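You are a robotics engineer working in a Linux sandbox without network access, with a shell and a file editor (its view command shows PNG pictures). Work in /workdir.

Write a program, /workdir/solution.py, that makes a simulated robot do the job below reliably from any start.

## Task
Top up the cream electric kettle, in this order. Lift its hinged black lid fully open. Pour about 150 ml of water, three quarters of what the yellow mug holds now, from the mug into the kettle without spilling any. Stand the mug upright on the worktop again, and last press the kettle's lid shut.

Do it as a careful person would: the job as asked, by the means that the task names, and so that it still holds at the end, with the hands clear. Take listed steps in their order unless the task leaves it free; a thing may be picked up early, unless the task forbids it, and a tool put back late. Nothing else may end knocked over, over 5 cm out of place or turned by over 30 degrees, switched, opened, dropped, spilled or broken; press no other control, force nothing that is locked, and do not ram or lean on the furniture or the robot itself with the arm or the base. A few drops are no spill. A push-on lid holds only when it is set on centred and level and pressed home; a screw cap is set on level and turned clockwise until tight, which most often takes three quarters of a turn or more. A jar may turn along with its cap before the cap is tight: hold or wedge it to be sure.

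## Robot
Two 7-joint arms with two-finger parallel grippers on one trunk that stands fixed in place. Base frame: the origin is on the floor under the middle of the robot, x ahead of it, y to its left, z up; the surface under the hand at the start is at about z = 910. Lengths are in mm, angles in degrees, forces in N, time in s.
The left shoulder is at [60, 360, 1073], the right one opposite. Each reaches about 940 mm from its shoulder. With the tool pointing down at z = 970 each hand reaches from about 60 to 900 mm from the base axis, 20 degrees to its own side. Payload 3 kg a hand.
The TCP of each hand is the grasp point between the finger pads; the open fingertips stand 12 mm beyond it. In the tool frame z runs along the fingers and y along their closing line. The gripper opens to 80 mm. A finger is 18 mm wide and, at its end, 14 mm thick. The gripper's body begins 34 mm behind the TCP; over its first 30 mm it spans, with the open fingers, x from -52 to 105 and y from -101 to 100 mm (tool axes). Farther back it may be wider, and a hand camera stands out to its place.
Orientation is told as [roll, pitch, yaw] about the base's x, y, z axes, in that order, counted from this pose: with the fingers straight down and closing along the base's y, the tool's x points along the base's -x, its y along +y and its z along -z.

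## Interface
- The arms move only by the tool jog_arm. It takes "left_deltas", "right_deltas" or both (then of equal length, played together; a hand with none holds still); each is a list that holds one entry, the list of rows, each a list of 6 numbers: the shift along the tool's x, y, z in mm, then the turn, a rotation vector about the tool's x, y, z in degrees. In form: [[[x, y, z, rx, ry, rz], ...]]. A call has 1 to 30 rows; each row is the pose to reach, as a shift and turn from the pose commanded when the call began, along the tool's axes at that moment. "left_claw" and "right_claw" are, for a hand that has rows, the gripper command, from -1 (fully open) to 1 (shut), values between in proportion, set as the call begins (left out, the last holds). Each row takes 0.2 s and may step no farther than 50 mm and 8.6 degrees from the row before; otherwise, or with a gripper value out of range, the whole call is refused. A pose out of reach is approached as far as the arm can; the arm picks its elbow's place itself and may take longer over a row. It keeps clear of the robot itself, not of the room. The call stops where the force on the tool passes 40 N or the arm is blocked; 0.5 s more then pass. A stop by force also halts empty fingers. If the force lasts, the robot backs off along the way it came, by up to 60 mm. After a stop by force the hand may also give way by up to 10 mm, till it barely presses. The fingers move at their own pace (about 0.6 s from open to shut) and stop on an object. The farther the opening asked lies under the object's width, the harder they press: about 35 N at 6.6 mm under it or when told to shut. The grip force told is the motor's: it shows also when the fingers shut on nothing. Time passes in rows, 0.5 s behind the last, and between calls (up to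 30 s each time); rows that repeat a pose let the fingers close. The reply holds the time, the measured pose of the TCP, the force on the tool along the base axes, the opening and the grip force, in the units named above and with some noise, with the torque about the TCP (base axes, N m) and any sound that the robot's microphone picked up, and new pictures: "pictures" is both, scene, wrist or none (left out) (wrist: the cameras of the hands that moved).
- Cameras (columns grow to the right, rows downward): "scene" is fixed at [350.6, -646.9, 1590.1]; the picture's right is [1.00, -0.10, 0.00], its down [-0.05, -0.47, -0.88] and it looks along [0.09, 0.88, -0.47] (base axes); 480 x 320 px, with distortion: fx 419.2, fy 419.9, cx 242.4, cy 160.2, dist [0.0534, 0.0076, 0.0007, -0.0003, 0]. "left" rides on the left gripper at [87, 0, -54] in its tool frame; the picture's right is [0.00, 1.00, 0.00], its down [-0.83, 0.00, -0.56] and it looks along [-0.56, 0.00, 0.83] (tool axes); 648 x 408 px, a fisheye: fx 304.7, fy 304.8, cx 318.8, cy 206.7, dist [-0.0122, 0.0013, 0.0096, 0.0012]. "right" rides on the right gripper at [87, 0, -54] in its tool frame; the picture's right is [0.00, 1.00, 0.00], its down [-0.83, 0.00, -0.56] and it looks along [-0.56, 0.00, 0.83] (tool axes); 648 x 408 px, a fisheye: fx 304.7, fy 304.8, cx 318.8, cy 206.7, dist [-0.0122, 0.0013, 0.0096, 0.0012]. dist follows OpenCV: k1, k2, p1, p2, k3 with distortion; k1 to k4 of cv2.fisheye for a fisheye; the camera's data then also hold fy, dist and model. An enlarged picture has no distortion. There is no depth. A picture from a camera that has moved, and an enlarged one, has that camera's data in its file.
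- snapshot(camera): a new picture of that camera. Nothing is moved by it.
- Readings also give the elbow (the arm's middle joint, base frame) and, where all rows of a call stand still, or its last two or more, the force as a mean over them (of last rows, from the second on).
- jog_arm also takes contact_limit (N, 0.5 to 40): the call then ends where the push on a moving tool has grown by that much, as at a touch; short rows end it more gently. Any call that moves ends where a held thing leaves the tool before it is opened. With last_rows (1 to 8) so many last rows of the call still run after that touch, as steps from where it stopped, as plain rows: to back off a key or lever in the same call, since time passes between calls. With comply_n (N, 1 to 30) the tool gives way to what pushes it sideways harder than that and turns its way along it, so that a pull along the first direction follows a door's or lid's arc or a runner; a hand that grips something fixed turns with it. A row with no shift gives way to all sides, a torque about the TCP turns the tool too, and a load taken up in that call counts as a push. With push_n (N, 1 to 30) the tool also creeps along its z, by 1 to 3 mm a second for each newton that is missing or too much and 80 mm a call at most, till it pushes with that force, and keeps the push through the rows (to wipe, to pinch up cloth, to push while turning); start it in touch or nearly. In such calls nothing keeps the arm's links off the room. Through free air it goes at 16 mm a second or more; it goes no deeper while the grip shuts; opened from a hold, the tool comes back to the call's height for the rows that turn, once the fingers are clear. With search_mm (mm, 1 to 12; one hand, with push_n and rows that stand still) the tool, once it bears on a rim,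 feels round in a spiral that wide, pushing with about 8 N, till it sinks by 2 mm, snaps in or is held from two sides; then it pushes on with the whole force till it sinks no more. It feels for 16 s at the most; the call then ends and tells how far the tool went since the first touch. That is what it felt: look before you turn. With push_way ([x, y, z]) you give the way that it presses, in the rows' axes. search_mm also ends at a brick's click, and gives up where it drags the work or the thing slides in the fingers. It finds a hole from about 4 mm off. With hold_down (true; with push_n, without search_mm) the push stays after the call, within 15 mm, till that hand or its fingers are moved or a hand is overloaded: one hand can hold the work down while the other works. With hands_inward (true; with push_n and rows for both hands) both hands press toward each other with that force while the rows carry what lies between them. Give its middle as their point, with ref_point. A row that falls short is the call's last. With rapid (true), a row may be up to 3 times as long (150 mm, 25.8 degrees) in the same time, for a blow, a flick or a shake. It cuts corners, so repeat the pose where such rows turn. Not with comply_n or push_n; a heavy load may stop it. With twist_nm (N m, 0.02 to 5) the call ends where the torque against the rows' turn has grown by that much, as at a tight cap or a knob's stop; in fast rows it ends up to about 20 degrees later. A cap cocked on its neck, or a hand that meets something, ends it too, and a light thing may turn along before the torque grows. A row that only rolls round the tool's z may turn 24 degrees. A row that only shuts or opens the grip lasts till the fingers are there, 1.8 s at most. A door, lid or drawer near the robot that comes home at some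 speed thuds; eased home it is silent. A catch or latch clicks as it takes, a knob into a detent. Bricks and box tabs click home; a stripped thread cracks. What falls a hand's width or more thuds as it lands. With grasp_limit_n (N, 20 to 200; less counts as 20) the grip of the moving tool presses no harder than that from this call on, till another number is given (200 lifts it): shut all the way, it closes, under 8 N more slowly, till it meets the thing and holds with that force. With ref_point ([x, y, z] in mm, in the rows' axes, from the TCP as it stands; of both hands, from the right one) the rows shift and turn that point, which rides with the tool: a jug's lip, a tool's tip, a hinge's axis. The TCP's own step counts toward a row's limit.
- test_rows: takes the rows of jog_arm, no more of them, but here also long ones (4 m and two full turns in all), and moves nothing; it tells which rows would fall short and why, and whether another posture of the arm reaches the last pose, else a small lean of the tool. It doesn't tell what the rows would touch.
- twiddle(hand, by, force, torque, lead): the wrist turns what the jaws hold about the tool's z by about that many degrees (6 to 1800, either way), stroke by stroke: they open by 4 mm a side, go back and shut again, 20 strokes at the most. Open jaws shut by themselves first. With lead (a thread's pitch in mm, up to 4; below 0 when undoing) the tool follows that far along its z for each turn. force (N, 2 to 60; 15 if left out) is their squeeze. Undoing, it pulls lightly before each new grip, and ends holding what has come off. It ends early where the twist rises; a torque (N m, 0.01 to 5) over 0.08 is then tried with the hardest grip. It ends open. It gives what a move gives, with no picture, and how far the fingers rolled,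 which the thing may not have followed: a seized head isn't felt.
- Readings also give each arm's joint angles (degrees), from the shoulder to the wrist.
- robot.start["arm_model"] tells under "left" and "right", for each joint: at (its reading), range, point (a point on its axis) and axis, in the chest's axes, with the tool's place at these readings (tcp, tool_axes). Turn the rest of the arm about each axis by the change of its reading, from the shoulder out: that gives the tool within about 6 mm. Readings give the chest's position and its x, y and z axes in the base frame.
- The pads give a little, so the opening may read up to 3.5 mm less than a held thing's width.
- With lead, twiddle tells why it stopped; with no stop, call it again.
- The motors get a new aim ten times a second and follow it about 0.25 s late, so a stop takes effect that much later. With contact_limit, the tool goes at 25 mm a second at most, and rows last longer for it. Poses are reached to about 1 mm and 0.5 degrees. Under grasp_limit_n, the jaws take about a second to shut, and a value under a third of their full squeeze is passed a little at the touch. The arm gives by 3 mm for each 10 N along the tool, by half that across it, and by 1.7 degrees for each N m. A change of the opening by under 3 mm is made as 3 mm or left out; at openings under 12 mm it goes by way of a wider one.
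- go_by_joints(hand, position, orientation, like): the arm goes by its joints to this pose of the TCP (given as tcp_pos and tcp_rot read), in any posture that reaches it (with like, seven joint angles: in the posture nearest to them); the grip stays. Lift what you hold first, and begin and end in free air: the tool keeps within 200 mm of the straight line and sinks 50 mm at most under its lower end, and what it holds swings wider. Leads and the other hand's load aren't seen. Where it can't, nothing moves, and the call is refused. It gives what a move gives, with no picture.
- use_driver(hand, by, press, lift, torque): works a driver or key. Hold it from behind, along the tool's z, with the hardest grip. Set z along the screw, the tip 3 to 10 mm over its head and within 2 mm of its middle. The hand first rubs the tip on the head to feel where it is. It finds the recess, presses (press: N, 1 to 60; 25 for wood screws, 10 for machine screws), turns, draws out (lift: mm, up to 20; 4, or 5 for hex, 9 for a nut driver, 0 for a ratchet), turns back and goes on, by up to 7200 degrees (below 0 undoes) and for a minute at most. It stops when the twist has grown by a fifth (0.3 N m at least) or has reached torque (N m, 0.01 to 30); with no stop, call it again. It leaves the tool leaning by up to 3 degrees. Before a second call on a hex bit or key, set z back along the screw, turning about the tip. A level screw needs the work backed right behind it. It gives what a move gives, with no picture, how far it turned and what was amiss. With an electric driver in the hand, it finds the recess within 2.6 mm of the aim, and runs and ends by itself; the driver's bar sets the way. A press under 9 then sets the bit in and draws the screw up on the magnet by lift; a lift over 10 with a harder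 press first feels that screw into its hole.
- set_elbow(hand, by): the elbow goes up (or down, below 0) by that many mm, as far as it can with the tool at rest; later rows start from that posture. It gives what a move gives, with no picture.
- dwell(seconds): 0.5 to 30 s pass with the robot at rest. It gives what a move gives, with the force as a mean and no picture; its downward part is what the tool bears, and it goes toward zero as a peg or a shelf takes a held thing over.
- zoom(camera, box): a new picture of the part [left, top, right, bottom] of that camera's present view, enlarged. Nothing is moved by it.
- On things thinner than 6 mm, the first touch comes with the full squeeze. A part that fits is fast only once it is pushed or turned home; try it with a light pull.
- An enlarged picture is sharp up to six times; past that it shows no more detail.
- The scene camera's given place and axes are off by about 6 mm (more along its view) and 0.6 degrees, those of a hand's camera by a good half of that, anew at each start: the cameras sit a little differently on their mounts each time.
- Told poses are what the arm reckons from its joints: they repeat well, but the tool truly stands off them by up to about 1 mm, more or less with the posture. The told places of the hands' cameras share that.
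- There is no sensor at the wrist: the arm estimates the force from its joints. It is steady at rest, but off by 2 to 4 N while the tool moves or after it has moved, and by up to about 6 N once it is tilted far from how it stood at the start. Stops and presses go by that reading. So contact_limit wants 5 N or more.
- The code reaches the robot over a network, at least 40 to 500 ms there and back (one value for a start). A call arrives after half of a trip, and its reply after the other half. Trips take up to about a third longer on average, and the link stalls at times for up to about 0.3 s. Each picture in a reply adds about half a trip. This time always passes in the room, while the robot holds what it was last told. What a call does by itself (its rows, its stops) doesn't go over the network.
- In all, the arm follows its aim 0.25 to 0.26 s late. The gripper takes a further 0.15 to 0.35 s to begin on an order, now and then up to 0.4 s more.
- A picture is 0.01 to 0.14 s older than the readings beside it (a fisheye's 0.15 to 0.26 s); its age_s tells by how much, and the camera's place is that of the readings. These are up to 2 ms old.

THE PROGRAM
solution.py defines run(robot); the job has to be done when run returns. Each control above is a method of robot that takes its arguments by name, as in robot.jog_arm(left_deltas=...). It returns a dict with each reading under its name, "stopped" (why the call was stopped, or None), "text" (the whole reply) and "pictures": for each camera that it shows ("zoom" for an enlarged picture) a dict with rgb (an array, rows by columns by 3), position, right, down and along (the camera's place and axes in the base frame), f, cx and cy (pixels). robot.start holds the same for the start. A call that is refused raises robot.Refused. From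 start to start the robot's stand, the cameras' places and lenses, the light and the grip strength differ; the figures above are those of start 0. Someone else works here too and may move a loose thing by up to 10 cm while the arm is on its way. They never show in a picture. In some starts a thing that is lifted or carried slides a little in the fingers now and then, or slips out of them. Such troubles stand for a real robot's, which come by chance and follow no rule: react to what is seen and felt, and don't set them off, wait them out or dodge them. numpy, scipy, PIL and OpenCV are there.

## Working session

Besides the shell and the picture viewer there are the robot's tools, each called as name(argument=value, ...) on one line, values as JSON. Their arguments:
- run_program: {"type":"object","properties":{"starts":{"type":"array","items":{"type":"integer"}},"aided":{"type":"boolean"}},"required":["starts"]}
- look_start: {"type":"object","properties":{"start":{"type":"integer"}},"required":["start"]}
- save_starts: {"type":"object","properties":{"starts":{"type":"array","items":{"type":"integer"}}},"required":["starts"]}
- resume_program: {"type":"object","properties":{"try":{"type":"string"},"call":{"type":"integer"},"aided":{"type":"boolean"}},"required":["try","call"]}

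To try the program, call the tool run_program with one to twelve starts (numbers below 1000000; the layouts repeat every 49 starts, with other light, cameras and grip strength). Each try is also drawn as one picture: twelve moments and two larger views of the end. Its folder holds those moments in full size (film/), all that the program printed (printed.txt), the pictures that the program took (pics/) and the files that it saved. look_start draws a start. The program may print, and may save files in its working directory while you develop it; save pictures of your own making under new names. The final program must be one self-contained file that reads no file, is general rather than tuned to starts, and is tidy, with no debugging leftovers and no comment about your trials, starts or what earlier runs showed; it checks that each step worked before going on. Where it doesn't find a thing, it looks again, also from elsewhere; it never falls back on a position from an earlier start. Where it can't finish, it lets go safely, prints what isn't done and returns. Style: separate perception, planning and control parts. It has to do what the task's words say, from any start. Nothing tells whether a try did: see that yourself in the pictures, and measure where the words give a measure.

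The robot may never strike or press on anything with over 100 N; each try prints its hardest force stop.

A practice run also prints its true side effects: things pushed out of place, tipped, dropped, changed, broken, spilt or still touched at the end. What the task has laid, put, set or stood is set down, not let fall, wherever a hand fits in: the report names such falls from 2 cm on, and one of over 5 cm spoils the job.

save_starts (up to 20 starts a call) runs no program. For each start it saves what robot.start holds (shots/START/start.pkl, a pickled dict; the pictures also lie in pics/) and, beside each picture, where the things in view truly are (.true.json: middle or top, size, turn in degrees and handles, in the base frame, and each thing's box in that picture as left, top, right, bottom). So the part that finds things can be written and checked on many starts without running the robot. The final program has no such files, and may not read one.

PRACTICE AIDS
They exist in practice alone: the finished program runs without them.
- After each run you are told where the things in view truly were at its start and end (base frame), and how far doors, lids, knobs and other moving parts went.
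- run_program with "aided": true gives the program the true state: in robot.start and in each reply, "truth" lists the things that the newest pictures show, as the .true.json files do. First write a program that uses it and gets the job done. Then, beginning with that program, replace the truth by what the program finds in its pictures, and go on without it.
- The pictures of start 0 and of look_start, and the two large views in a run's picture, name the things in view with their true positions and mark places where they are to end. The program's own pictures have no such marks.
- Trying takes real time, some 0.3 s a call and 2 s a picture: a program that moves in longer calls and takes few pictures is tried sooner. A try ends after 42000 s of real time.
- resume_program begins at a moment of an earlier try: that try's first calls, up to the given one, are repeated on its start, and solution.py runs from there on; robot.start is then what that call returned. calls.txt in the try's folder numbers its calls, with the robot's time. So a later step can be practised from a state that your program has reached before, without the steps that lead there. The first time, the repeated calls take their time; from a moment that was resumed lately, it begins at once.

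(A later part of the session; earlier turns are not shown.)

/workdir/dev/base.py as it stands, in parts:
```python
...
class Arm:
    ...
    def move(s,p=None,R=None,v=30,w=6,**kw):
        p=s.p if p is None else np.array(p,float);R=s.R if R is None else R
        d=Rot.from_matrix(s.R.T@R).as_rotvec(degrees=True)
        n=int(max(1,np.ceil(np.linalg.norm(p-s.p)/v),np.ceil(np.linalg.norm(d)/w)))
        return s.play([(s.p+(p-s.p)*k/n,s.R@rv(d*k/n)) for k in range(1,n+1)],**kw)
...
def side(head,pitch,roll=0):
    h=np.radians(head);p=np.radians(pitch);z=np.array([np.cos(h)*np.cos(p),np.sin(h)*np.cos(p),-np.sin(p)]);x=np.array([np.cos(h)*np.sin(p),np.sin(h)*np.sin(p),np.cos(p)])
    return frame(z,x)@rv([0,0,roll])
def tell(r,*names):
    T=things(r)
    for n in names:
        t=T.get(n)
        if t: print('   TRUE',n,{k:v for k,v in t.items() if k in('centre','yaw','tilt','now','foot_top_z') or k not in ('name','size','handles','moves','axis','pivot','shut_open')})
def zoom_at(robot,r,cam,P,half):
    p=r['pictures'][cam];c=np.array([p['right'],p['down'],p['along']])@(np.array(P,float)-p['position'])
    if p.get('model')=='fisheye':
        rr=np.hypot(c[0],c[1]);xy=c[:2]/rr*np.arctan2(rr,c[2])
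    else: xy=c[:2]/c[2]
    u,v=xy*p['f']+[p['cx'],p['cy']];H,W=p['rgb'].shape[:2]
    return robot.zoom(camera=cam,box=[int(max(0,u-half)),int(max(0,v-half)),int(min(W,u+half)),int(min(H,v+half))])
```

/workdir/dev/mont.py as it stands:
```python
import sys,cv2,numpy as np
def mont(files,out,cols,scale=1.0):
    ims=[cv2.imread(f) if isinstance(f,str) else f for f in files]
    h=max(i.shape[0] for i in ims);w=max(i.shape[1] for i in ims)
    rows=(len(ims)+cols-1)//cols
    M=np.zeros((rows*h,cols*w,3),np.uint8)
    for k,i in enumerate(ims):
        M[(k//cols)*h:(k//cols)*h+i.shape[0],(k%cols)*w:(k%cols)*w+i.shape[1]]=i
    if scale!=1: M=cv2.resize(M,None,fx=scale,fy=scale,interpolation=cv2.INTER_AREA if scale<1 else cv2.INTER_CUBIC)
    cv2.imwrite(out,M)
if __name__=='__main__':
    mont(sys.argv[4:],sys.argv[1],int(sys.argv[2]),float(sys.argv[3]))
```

View /workdir/dev/m2.png

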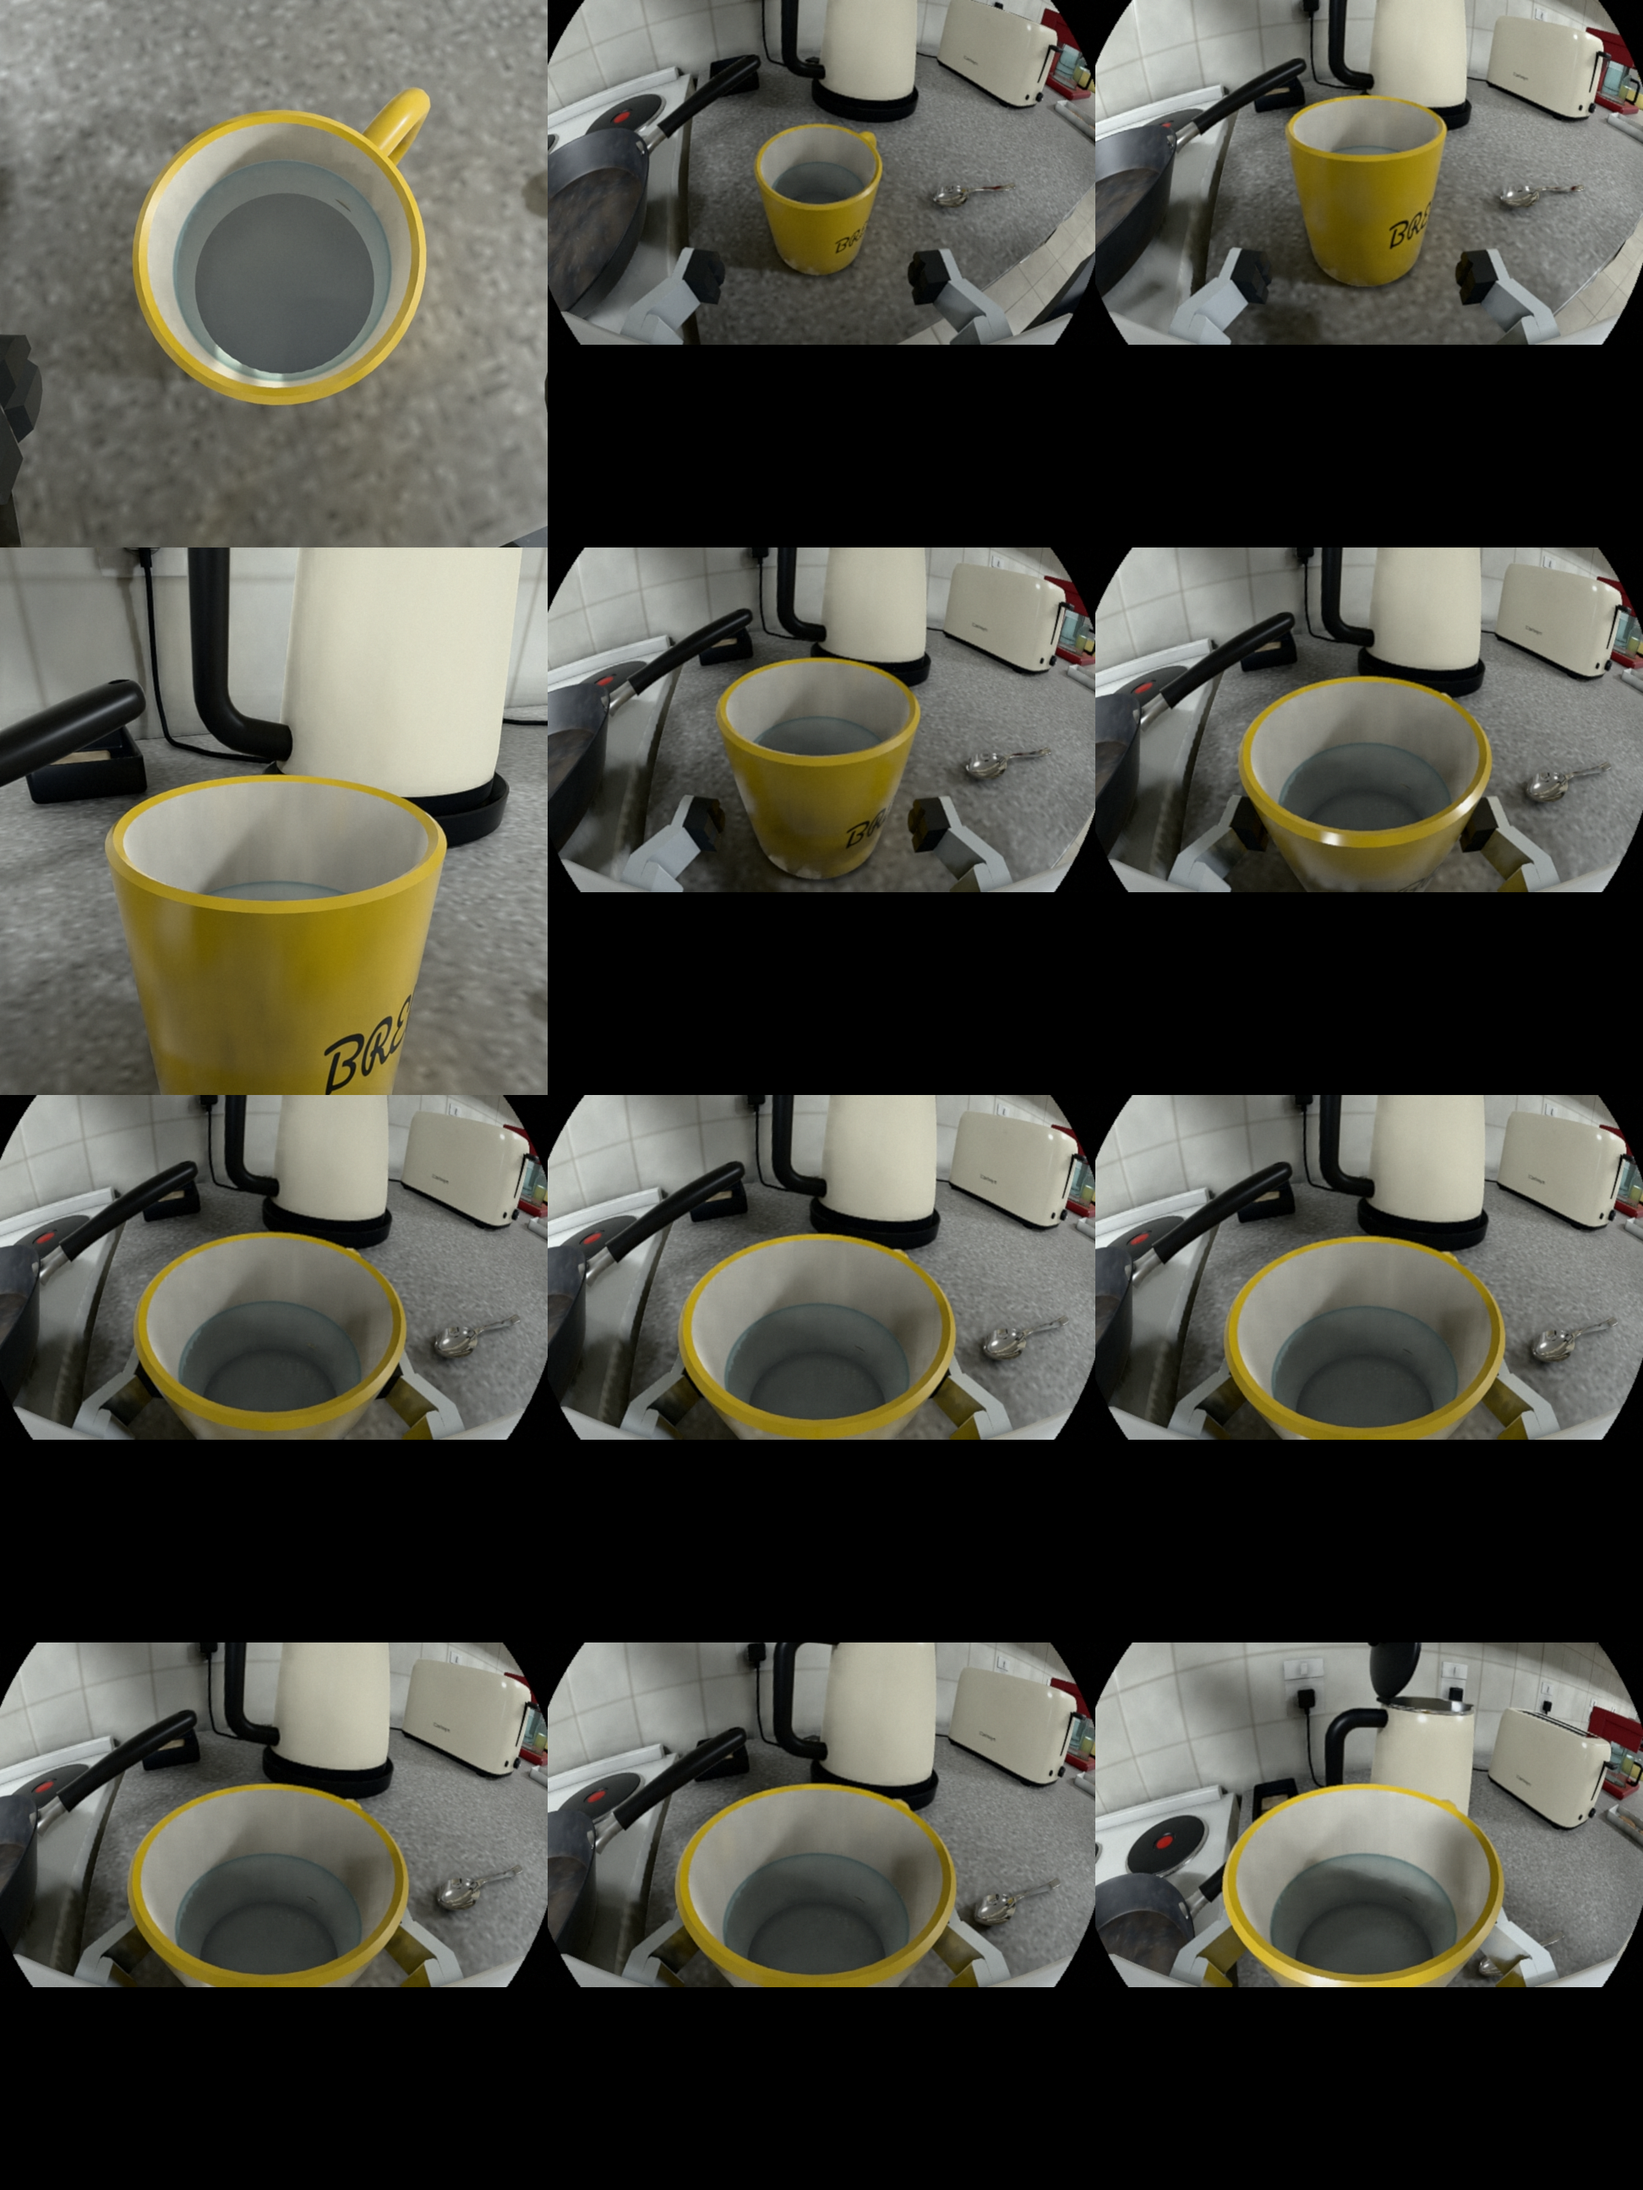

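```bash
cd /workdir; tail -4 runs/005_start0/calls.txt
cat > dev/e4.py <<'E'
def run(robot):
    L=Arm(robot,'left');A=Arm(robot,'right')
    K=np.array([620,-37.5,1122.]);lipT=np.array([38,0,41.]);head=15;u=side(head,0)[:,2]
    def pose(th,back,h):
        R=side(head,th);return K-u*back+[0,0,h]-R@lipT,R
    A.move([420,60,1190],side(0,0),v=20,w=4)
    A.move(*pose(0,40,120),v=15,w=4,pictures='both')
    r=A.move(*pose(25,25,90),v=10,w=3,pictures='both');tell(r,'mug')
    for th,h in [(35,75),(40,68),(44,62),(48,56),(52,50),(56,45),(60,40),(64,36),(68,32)]:
        r=A.move(*pose(th,22,h),v=5,w=1,pictures='both');tell(r,'mug')
        if th in (48,60,68): 
            r=robot.snapshot(camera='left');zoom_at(robot,r,'left',K+[-20,0,30],70)
            r=robot.snapshot(camera='scene');zoom_at(robot,r,'scene',K+[-20,0,30],50)
    r=robot.dwell(seconds=3);robot.snapshot(camera='right')
    r=A.move(*pose(50,25,60),v=10,w=4,pictures='both');tell(r,'mug')
    r=A.move(*pose(0,50,120),v=15,w=5,pictures='both');tell(r,'mug')
E
cat dev/base.py dev/e4.py > solution.py
```

```text
44 67.3 s jog_arm
45 69.4 s jog_arm
46 75.1 s dwell
47 75.2 s snapshot
```

resume_program(try="005_start0", call=45, aided=true)

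```text
start 0: the program ran to its end; ended at 102 s after 28 calls; force stops 0; side effects: spilled 10 ml or g; spilled 10 ml, and the words allow no drop; tea mug is still touched; something was spilt; picture: runs/006_start0/film.png
truly, at the start (base frame, mm): kettle lid middle [619.0, -35.0, 1125.0], turned to -0.0 degrees (shut 0.0, open 82.0); mug middle [399.0, 114.0, 956.0], turned -60.0 degrees; kettle middle [620.0, -7.0, 1024.0], turned 90.0 degrees; cooker side unit worktop top [588.0, -1150.0, 910.0], turned -90.0 degrees; toaster lever middle [601.0, -400.0, 1036.0], slid to -0.0 (shut 0.0, open 76.0)
truly, at the end (base frame, mm): kettle lid middle [620.0, 15.0, 1182.0], turned to 81.8 degrees (shut 0.0, open 82.0); mug middle [552.0, -68.0, 1196.0], turned -24.0 degrees; kettle middle [620.0, -6.0, 1024.0], turned 90.0 degrees; kettle base middle [620.0, -38.0, 921.0], turned 90.0 degrees; frying pan middle [502.0, 331.0, 963.0], turned -60.0 degrees; kettle switch middle [717.0, 18.0, 948.0], turned to 0.0 degrees (shut 0.0, open 14.0); teaspoon middle [370.0, -60.0, 917.0], turned 80.0 degrees; kettle base socket switch middle [891.0, 80.0, 1163.0], turned to 10.0 degrees (shut -10.0, open 10.0); kettle base plug middle [894.0, 80.0, 1100.0], turned -90.0 degrees; kettle base cord middle [826.0, 50.0, 948.0]; toaster middle [632.0, -400.0, 1005.0], turned -90.0 degrees; tea bag middle [743.0, 175.0, 918.0], turned -88.0 degrees; saucepan lid middle [458.0, 683.0, 1035.0], turned -60.0 degrees; saucepan middle [500.0, 610.0, 969.0], turned -60.0 degrees; toaster socket switch middle [891.0, -300.0, 1163.0], turned to 10.0 degrees (shut -10.0, open 10.0); tea bag dish middle [780.0, 170.0, 925.0], turned -90.0 degrees
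truly, parts that move: kettle lid turns from 0 (shut) to 82 (open) degrees: -0 at the start, -0 to 82 on the way, 81.8 at the end; toaster lever slides from 0 (shut) to 76 (open) mm: -0 at the start, -0 to -0 on the way, -0 at the end; kettle switch turns from 0 (shut) to 14 (open) degrees: 0 at the start, 0 to 0 on the way, 0 at the end; kettle base socket switch turns from -10 (shut) to 10 (open) degrees: 10 at the start, 10 to 10 on the way, 10 at the end; cooker oven dial turns from 0 (shut) to 260 (open) degrees: 0 at the start, 0 to 0 on the way, 0 at the end; cooker front right knob turns from 180 (shut) to 0 (open) degrees: 180 at the start, 180 to 180 on the way, 180 at the end; cooker back right knob turns from 180 (shut) to 0 (open) degrees: 180 at the start, 180 to 180 on the way, 180 at the end; toaster socket switch turns from -10 (shut) to 10 (open) degrees: 10 at the start, 10 to 10 on the way, 10 at the end
6.1, -164.9] F=[-1.0, -1.4, -2.4] T=[-0.03, 0.04, -0.01] w=78.4 g=34.6 q=[90.0, -26.2, -51.9, 131.1, -67.1, 35.8, -115.1] stop=None
   TRUE mug {'centre': [554.0, -67.0, 1166.0], 'yaw': -34.0, 'tilt': 44, 'foot_top_z': [1085.0, 1248.0]}
t=84.7 right p=[544.5, -57.6, 1183.3] r=[0.5, 42.2, -164.7] F=[0.7, 1.3, -2.4] T=[-0.25, 0.16, 0.05] w=78.4 g=35.3 q=[92.1, -26.3, -53.2, 129.7, -61.4, 38.9, -120.0] stop=None
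   TRUE mug {'centre': [554.0, -68.0, 1164.0], 'yaw': -36.0, 'tilt': 48, 'foot_top_z': [1081.0, 1247.0]}
t=86.7 right p=[544.3, -56.9, 1181.4] r=[0.0, 38.0, -165.0] F=[0.3, 0.7, -2.1] T=[-0.33, 0.14, -0.03] w=78.4 g=35.2 q=[95.6, -26.8, -55.5, 127.9, -56.2, 42.5, -124.1] stop=None
   TRUE mug {'centre': [552.0, -67.0, 1162.0], 'yaw': -38.0, 'tilt': 52, 'foot_top_z': [1078.0, 1245.0]}
t=88.4 right p=[545.9, -57.6, 1180.2] r=[0.1, 34.2, -164.9] F=[-2.7, 3.0, -1.1] T=[-0.49, 0.06, -0.21] w=78.4 g=35.1 q=[97.9, -26.5, -57.2, 125.9, -51.3, 45.8, -128.1] stop=None
   TRUE mug {'centre': [552.0, -69.0, 1160.0], 'yaw': -41.0, 'tilt': 56, 'foot_top_z': [1077.0, 1244.0]}
t=89.9 right p=[546.8, -56.8, 1179.5] r=[0.3, 30.3, -165.1] F=[-1.3, 0.8, -3.5] T=[-0.18, -0.31, -0.03] w=78.4 g=34.8 q=[100.3, -25.6, -58.9, 123.5, -46.7, 49.4, -131.2] stop=None
   TRUE mug {'centre': [552.0, -68.0, 1159.0], 'yaw': -44.0, 'tilt': 60, 'foot_top_z': [1076.0, 1243.0]}
t=92.1 right p=[548.2, -56.9, 1179.6] r=[0.1, 26.1, -165.2] F=[-1.3, 1.1, -2.5] T=[-0.09, -0.18, 0.02] w=78.1 g=34.9 q=[103.1, -24.7, -61.3, 120.6, -41.6, 53.2, -135.0] stop=None
   TRUE mug {'centre': [552.0, -69.0, 1159.0], 'yaw': -47.0, 'tilt': 64, 'foot_top_z': [1076.0, 1242.0]}
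t=93.8 right p=[549.4, -56.4, 1179.3] r=[0.3, 22.1, -165.0] F=[0.7, 0.7, -3.0] T=[-0.07, 0.01, -0.09] w=78.1 g=34.9 q=[106.1, -23.2, -64.1, 117.6, -36.9, 56.9, -138.4] stop=None
   TRUE mug {'centre': [552.0, -68.0, 1159.0], 'yaw': -51.0, 'tilt': 68, 'foot_top_z': [1077.0, 1241.0]}
t=99.7 right p=[542.3, -58.8, 1189.3] r=[0.0, 39.9, -165.3] F=[0.0, 0.1, -1.1] T=[-0.19, 0.16, -0.02] w=78.1 g=34.2 q=[93.6, -27.4, -53.4, 128.5, -58.3, 42.2, -122.3] stop=None
   TRUE mug {'centre': [551.0, -69.0, 1170.0], 'yaw': -37.0, 'tilt': 50, 'foot_top_z': [1086.0, 1253.0]}
t=102.4 right p=[530.9, -60.8, 1204.4] r=[44.7, 89.6, -120.2] F=[-1.5, 0.9, -0.9] T=[-0.08, 0.3, -0.06] w=78.1 g=34.9 q=[81.4, -27.6, -42.0, 141.7, -142.2, 46.1, -48.6] stop=None
   TRUE mug {'centre': [552.0, -68.0, 1196.0], 'yaw': -24.0, 'tilt': 1, 'foot_top_z': [1150.0, 1243.0]}
```

```bash
cd /workdir; cat runs/006_start0/printed.txt | cut -c1-200 | head -14; ls runs/006_start0/pics/*.png | tr '\n' ' ';  python3 dev/mont.py dev/m2.png 3 1 $(ls runs/006_start0/pics/*right.png | sed -n '3,14p');  python3 dev/mont.py dev/m1.png 3 1 $(ls runs/006_start0/pics/*zoom.png)
```

```text
t=71.5 right p=[418.9, 59.9, 1189.1] r=[148.5, 89.8, -31.7] F=[-1.4, 1.8, -2.7] T=[-0.1, 0.3, -0.12] w=78.4 g=35.2 q=[98.3, -12.6, -29.6, 136.7, -107.2, 77.1, -53.5] stop=None
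t=74.5 right p=[541.4, -57.8, 1205.1] r=[125.5, 90.0, -39.6] F=[-1.5, 0.6, -3.1] T=[-0.27, 0.23, -0.1] w=78.4 g=35.1 q=[86.3, -27.5, -46.9, 140.2, -143.0, 47.3, -49.3] stop=None
t=77.0 right p=[543.7, -58.0, 1195.7] r=[-0.1, 65.3, -165.1] F=[-1.5, -0.2, -1.4] T=[-0.32, 0.25, 0.02] w=78.4 g=35.0 q=[82.2, -24.8, -46.7, 133.9, -103.4, 28.8, -82.6] stop=None
   TRUE mug {'centre': [560.0, -66.0, 1180.0], 'yaw': -27.0, 'tilt': 25, 'foot_top_z': [1109.0, 1251.0]}
t=79.8 right p=[544.6, -57.3, 1190.2] r=[-0.2, 55.0, -165.0] F=[-2.0, 1.6, -2.7] T=[-0.34, 0.08, -0.15] w=78.4 g=34.9 q=[85.6, -25.3, -49.4, 132.8, -82.5, 30.2, -101.7] stop=None
   TRUE mug {'centre': [558.0, -66.0, 1173.0], 'yaw': -30.0, 'tilt': 35, 'foot_top_z': [1095.0, 1251.0]}
t=81.5 right p=[544.7, -57.9, 1188.2] r=[-0.1, 50.1, -165.1] F=[-0.8, -0.4, -3.6] T=[-0.13, -0.13, -0.02] w=78.4 g=34.8 q=[87.8, -25.9, -50.7, 132.0, -73.6, 33.1, -109.6] stop=None
   TRUE mug {'centre': [556.0, -67.0, 1170.0], 'yaw': -32.0, 'tilt': 40, 'foot_top_z': [1090.0, 1250.0]}
t=83.0 right p=[543.9, -57.5, 1185.1] r=[0.1, 46.1, -164.9] F=[-1.0, -1.4, -2.4] T=[-0.03, 0.04, -0.01] w=78.4 g=34.6 q=[90.0, -26.2, -51.9, 131.1, -67.1, 35.8, -115.1] stop=None
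   TRUE mug {'centre': [554.0, -67.0, 1166.0], 'yaw': -34.0, 'tilt': 44, 'foot_top_z': [1085.0, 1248.0]}
t=84.7 right p=[544.5, -57.6, 1183.3] r=[0.5, 42.2, -164.7] F=[0.7, 1.3, -2.4] T=[-0.25, 0.16, 0.05] w=78.4 g=35.3 q=[92.1, -26.3, -53.2, 129.7, -61.4, 38.9, -120.0] stop=None
   TRUE mug {'centre': [554.0, -68.0, 1164.0], 'yaw': -36.0, 'tilt': 48, 'foot_top_z': [1081.0, 1247.0]}
t=86.7 right p=[544.3, -56.9, 1181.4] r=[0.0, 38.0, -165.0] F=[0.3, 0.7, -2.1] T=[-0.33, 0.14, -0.03] w=78.4 g=35.2 q=[95.6, -26.8, -55.5, 127.9, -56.2, 42.5, -124.1] stop=None
   TRUE mug {'centre': [552.0, -67.0, 1162.0], 'yaw': -38.0, 'tilt': 52, 'foot_top_z': [1078.0, 1245.0]}
runs/006_start0/pics/059_right.png runs/006_start0/pics/059_scene.png runs/006_start0/pics/061_right.png runs/006_start0/pics/061_scene.png runs/006_start0/pics/062_right.png runs/006_start0/pics/062_scene.png runs/006_start0/pics/063_right.png runs/006_start0/pics/063_scene.png runs/006_start0/pics/064_right.png runs/006_start0/pics/064_scene.png runs/006_start0/pics/065_right.png runs/006_start0/pics/065_scene.png runs/006_start0/pics/066_right.png runs/006_start0/pics/066_scene.png runs/006_start0/pics/067_left.png runs/006_start0/pics/068_zoom.png runs/006_start0/pics/069_scene.png runs/006_start0/pics/070_zoom.png runs/006_start0/pics/071_right.png runs/006_start0/pics/071_scene.png runs/006_start0/pics/072_right.png runs/006_start0/pics/072_scene.png runs/006_start0/pics/073_right.png runs/006_start0/pics/073_scene.png runs/006_start0/pics/074_left.png runs/006_start0/pics/075_zoom.png runs/006_start0/pics/076_scene.png runs/006_start0/pics/077_zoom.png runs/006_start0/pics/078_right.png runs/006_start0/pics/078_scene.png runs/006_start0/pics/079_right.png runs/006_start0/pics/079_scene.png runs/006_start0/pics/080_left.png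 runs/006_start0/pics/081_zoom.png runs/006_start0/pics/082_scene.png runs/006_start0/pics/083_zoom.png runs/006_start0/pics/085_right.png runs/006_start0/pics/086_right.png runs/006_start0/pics/086_scene.png runs/006_start0/pics/087_right.png runs/006_start0/pics/087_scene.png 
```

View /workdir/dev/m2.png

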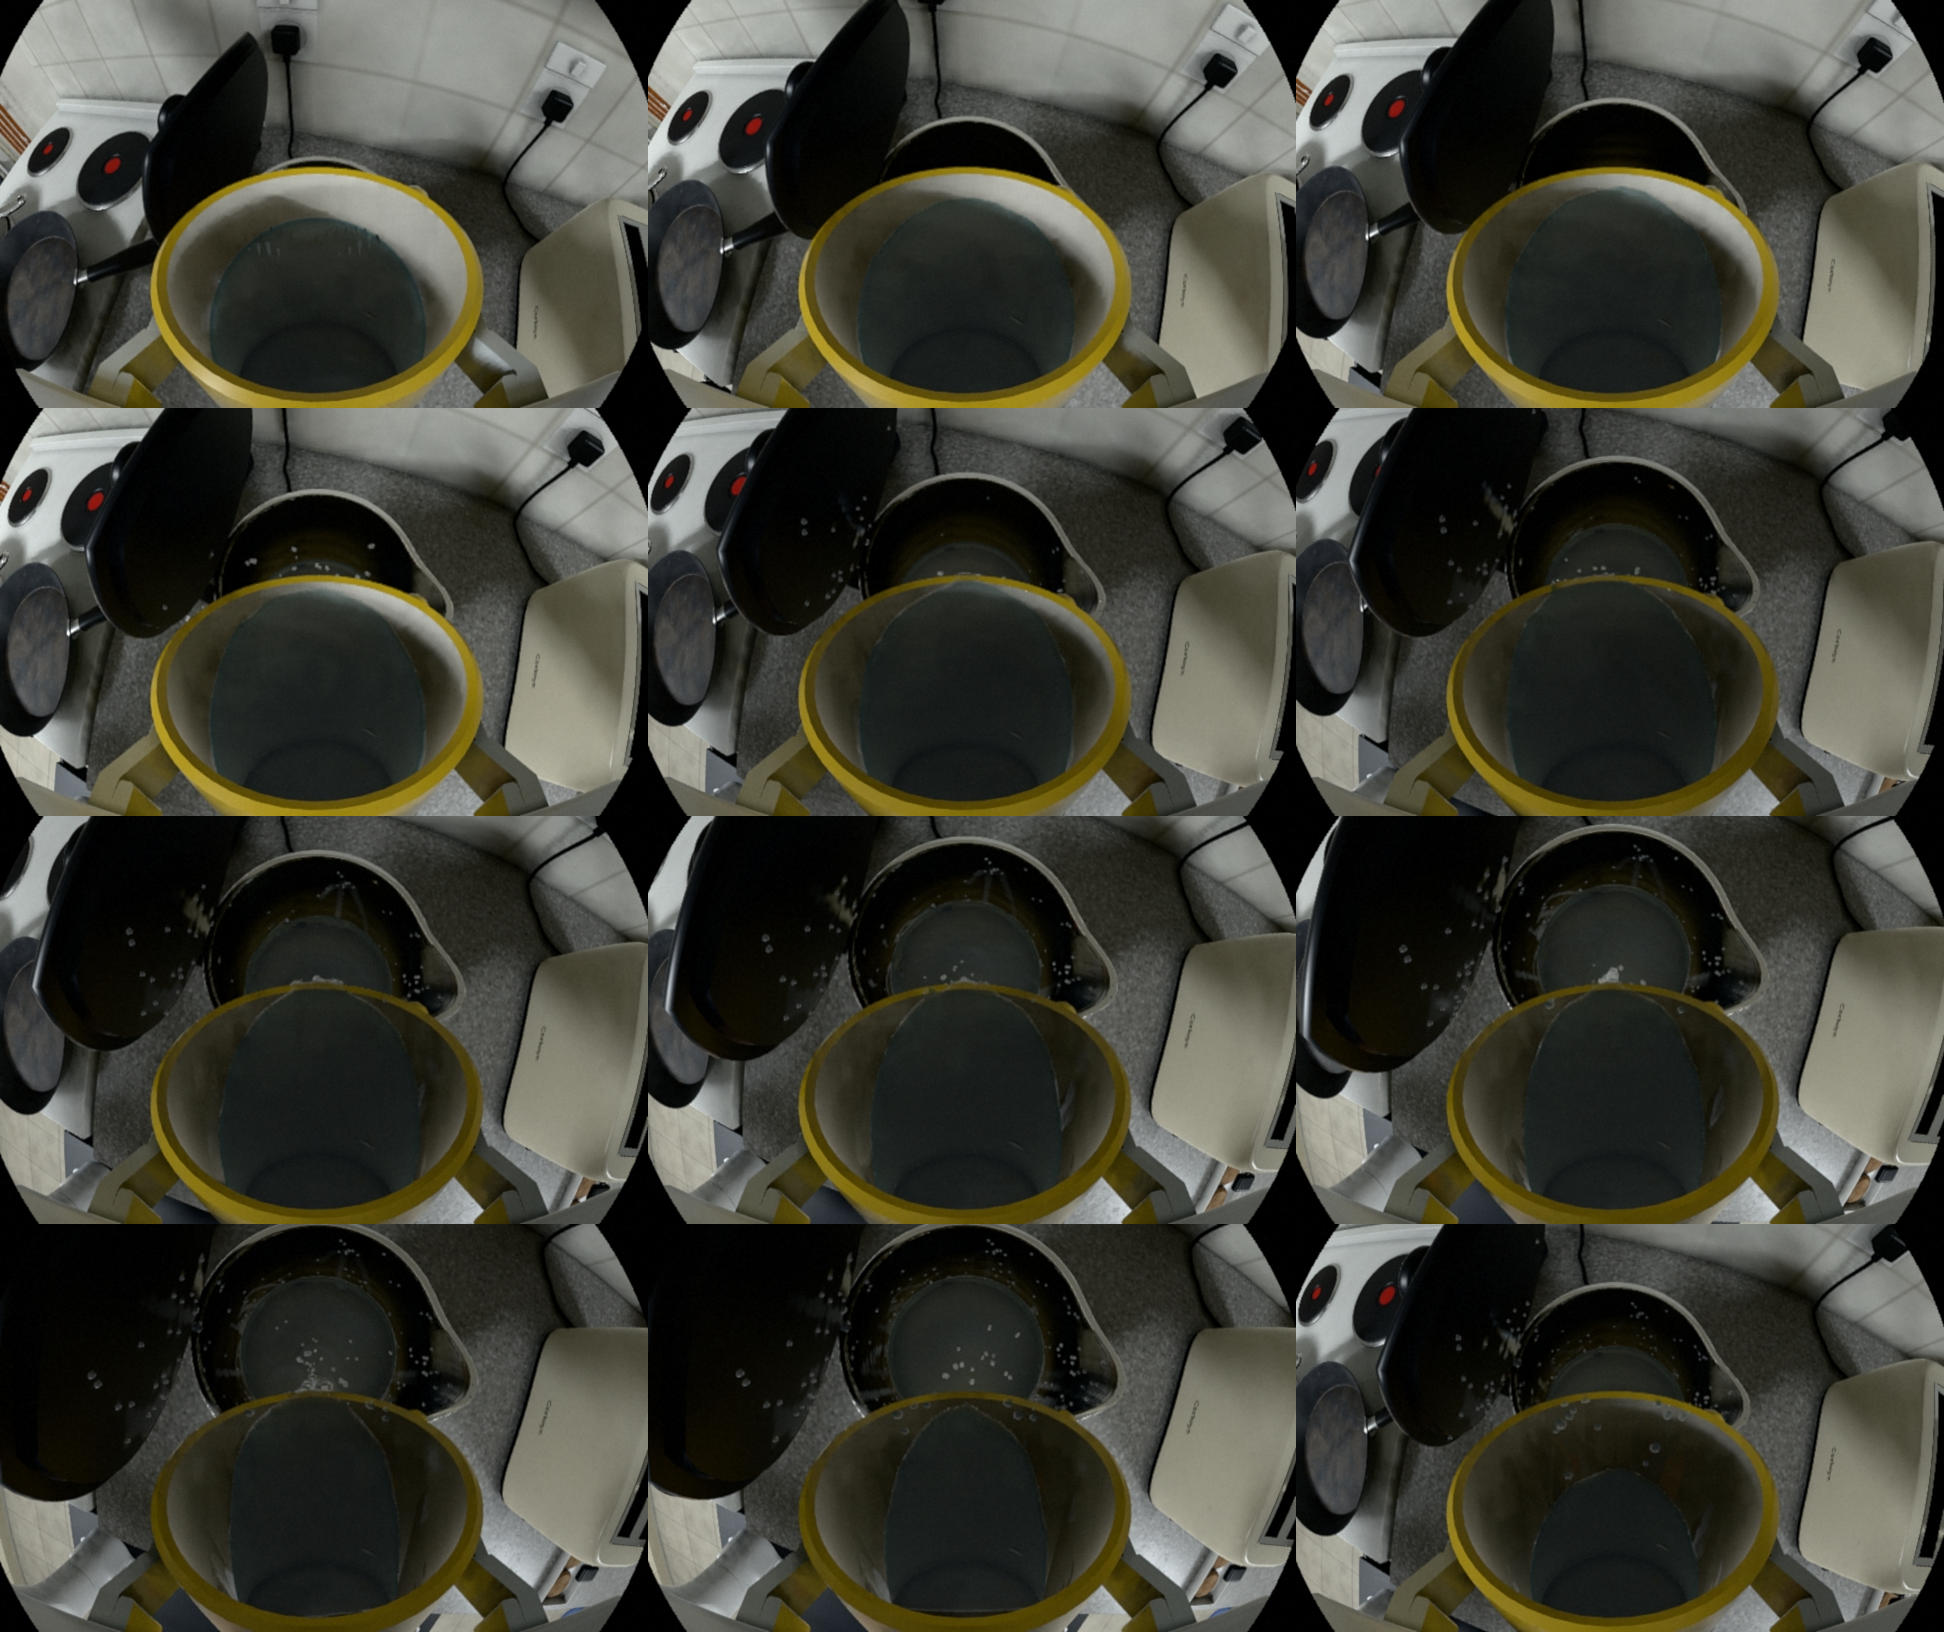

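View /workdir/dev/m1.png

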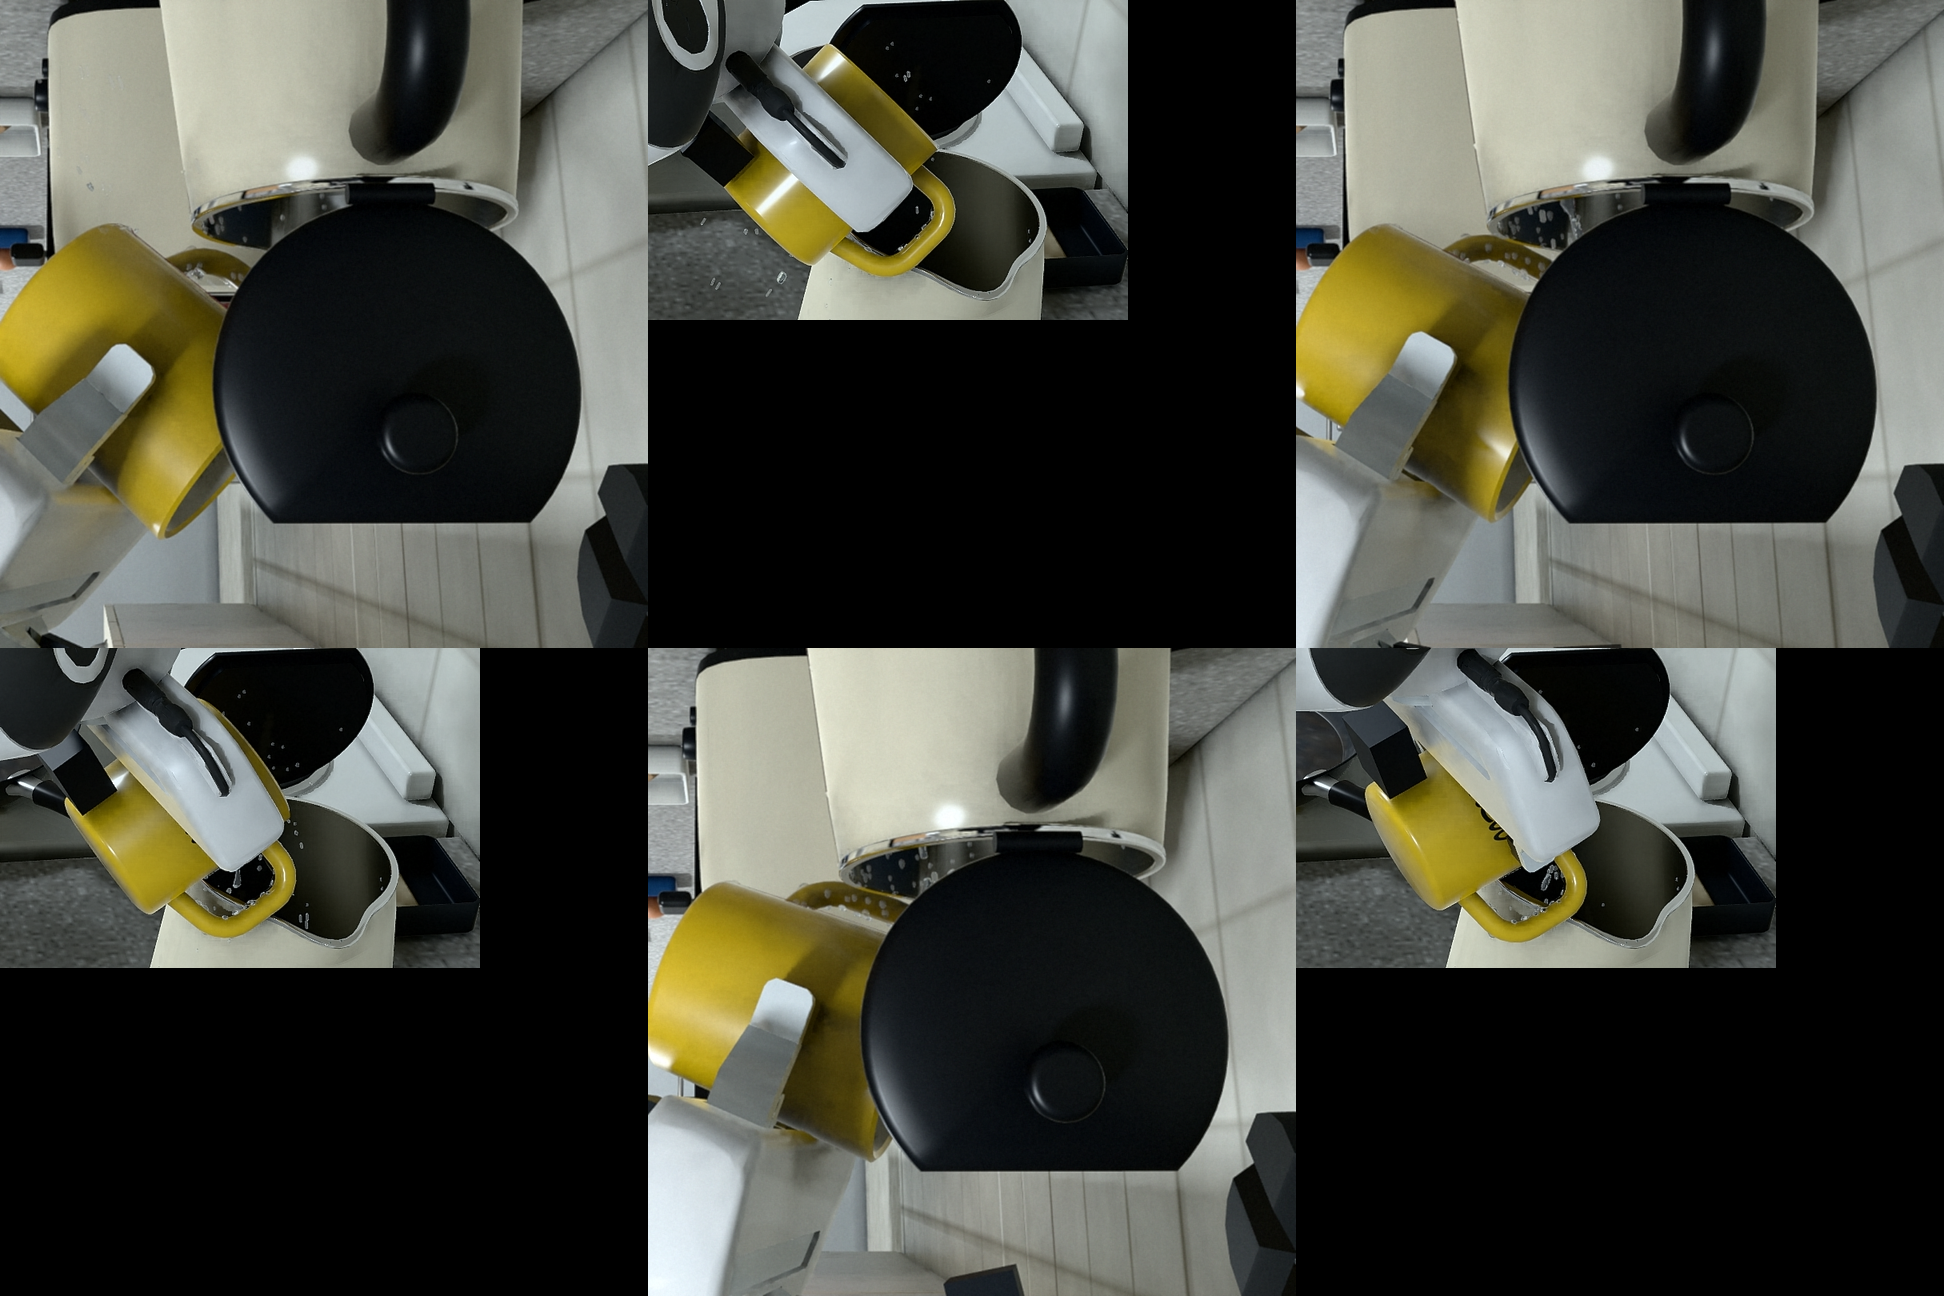

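```bash
cd /workdir; ls . dev runs; cat runs/006_start0/calls.txt | tail -30 | tr '\n' ';'; python3 - <<'E'
import cv2,sys
sys.path.insert(0,'dev')
from mont import mont
P='runs/006_start0/pics/'
ims=[cv2.resize(cv2.imread(P+f)[150:400,0:330],None,fx=2.8,fy=2.8,interpolation=cv2.INTER_CUBIC) for f in ['068_zoom.png','075_zoom.png']]
ims+=[cv2.resize(cv2.imread(P+f)[70:320,20:350],None,fx=2.8,fy=2.8,interpolation=cv2.INTER_CUBIC) for f in ['070_zoom.png','077_zoom.png']]
mont(ims,'dev/m1.png',2)
E
```

```text
.:
dev
pics
runs
shots
solution.py
start0

dev:
base.py
e1.py
e2.py
e3.py
e4.py
geo.py
kin.py
m1.png
m2.png
mont.py
tab.py

runs:
002_start1
003_start0
004_start0
005_start0
006_start0
44 67.3 s jog_arm;45 69.4 s jog_arm;46 71.5 s jog_arm;47 74.5 s jog_arm;48 77.0 s jog_arm;49 79.8 s jog_arm;50 81.5 s jog_arm;51 83.0 s jog_arm;52 84.7 s jog_arm;53 84.9 s snapshot;54 85.0 s zoom;55 85.1 s snapshot;56 85.3 s zoom;57 86.7 s jog_arm;58 88.4 s jog_arm;59 89.9 s jog_arm;60 90.0 s snapshot;61 90.2 s zoom;62 90.3 s snapshot;63 90.5 s zoom;64 92.1 s jog_arm;65 93.8 s jog_arm;66 94.0 s snapshot;67 94.1 s zoom;68 94.2 s snapshot;69 94.3 s zoom;70 98.0 s dwell;71 98.1 s snapshot;72 99.7 s jog_arm;73 102.4 s jog_arm;
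```

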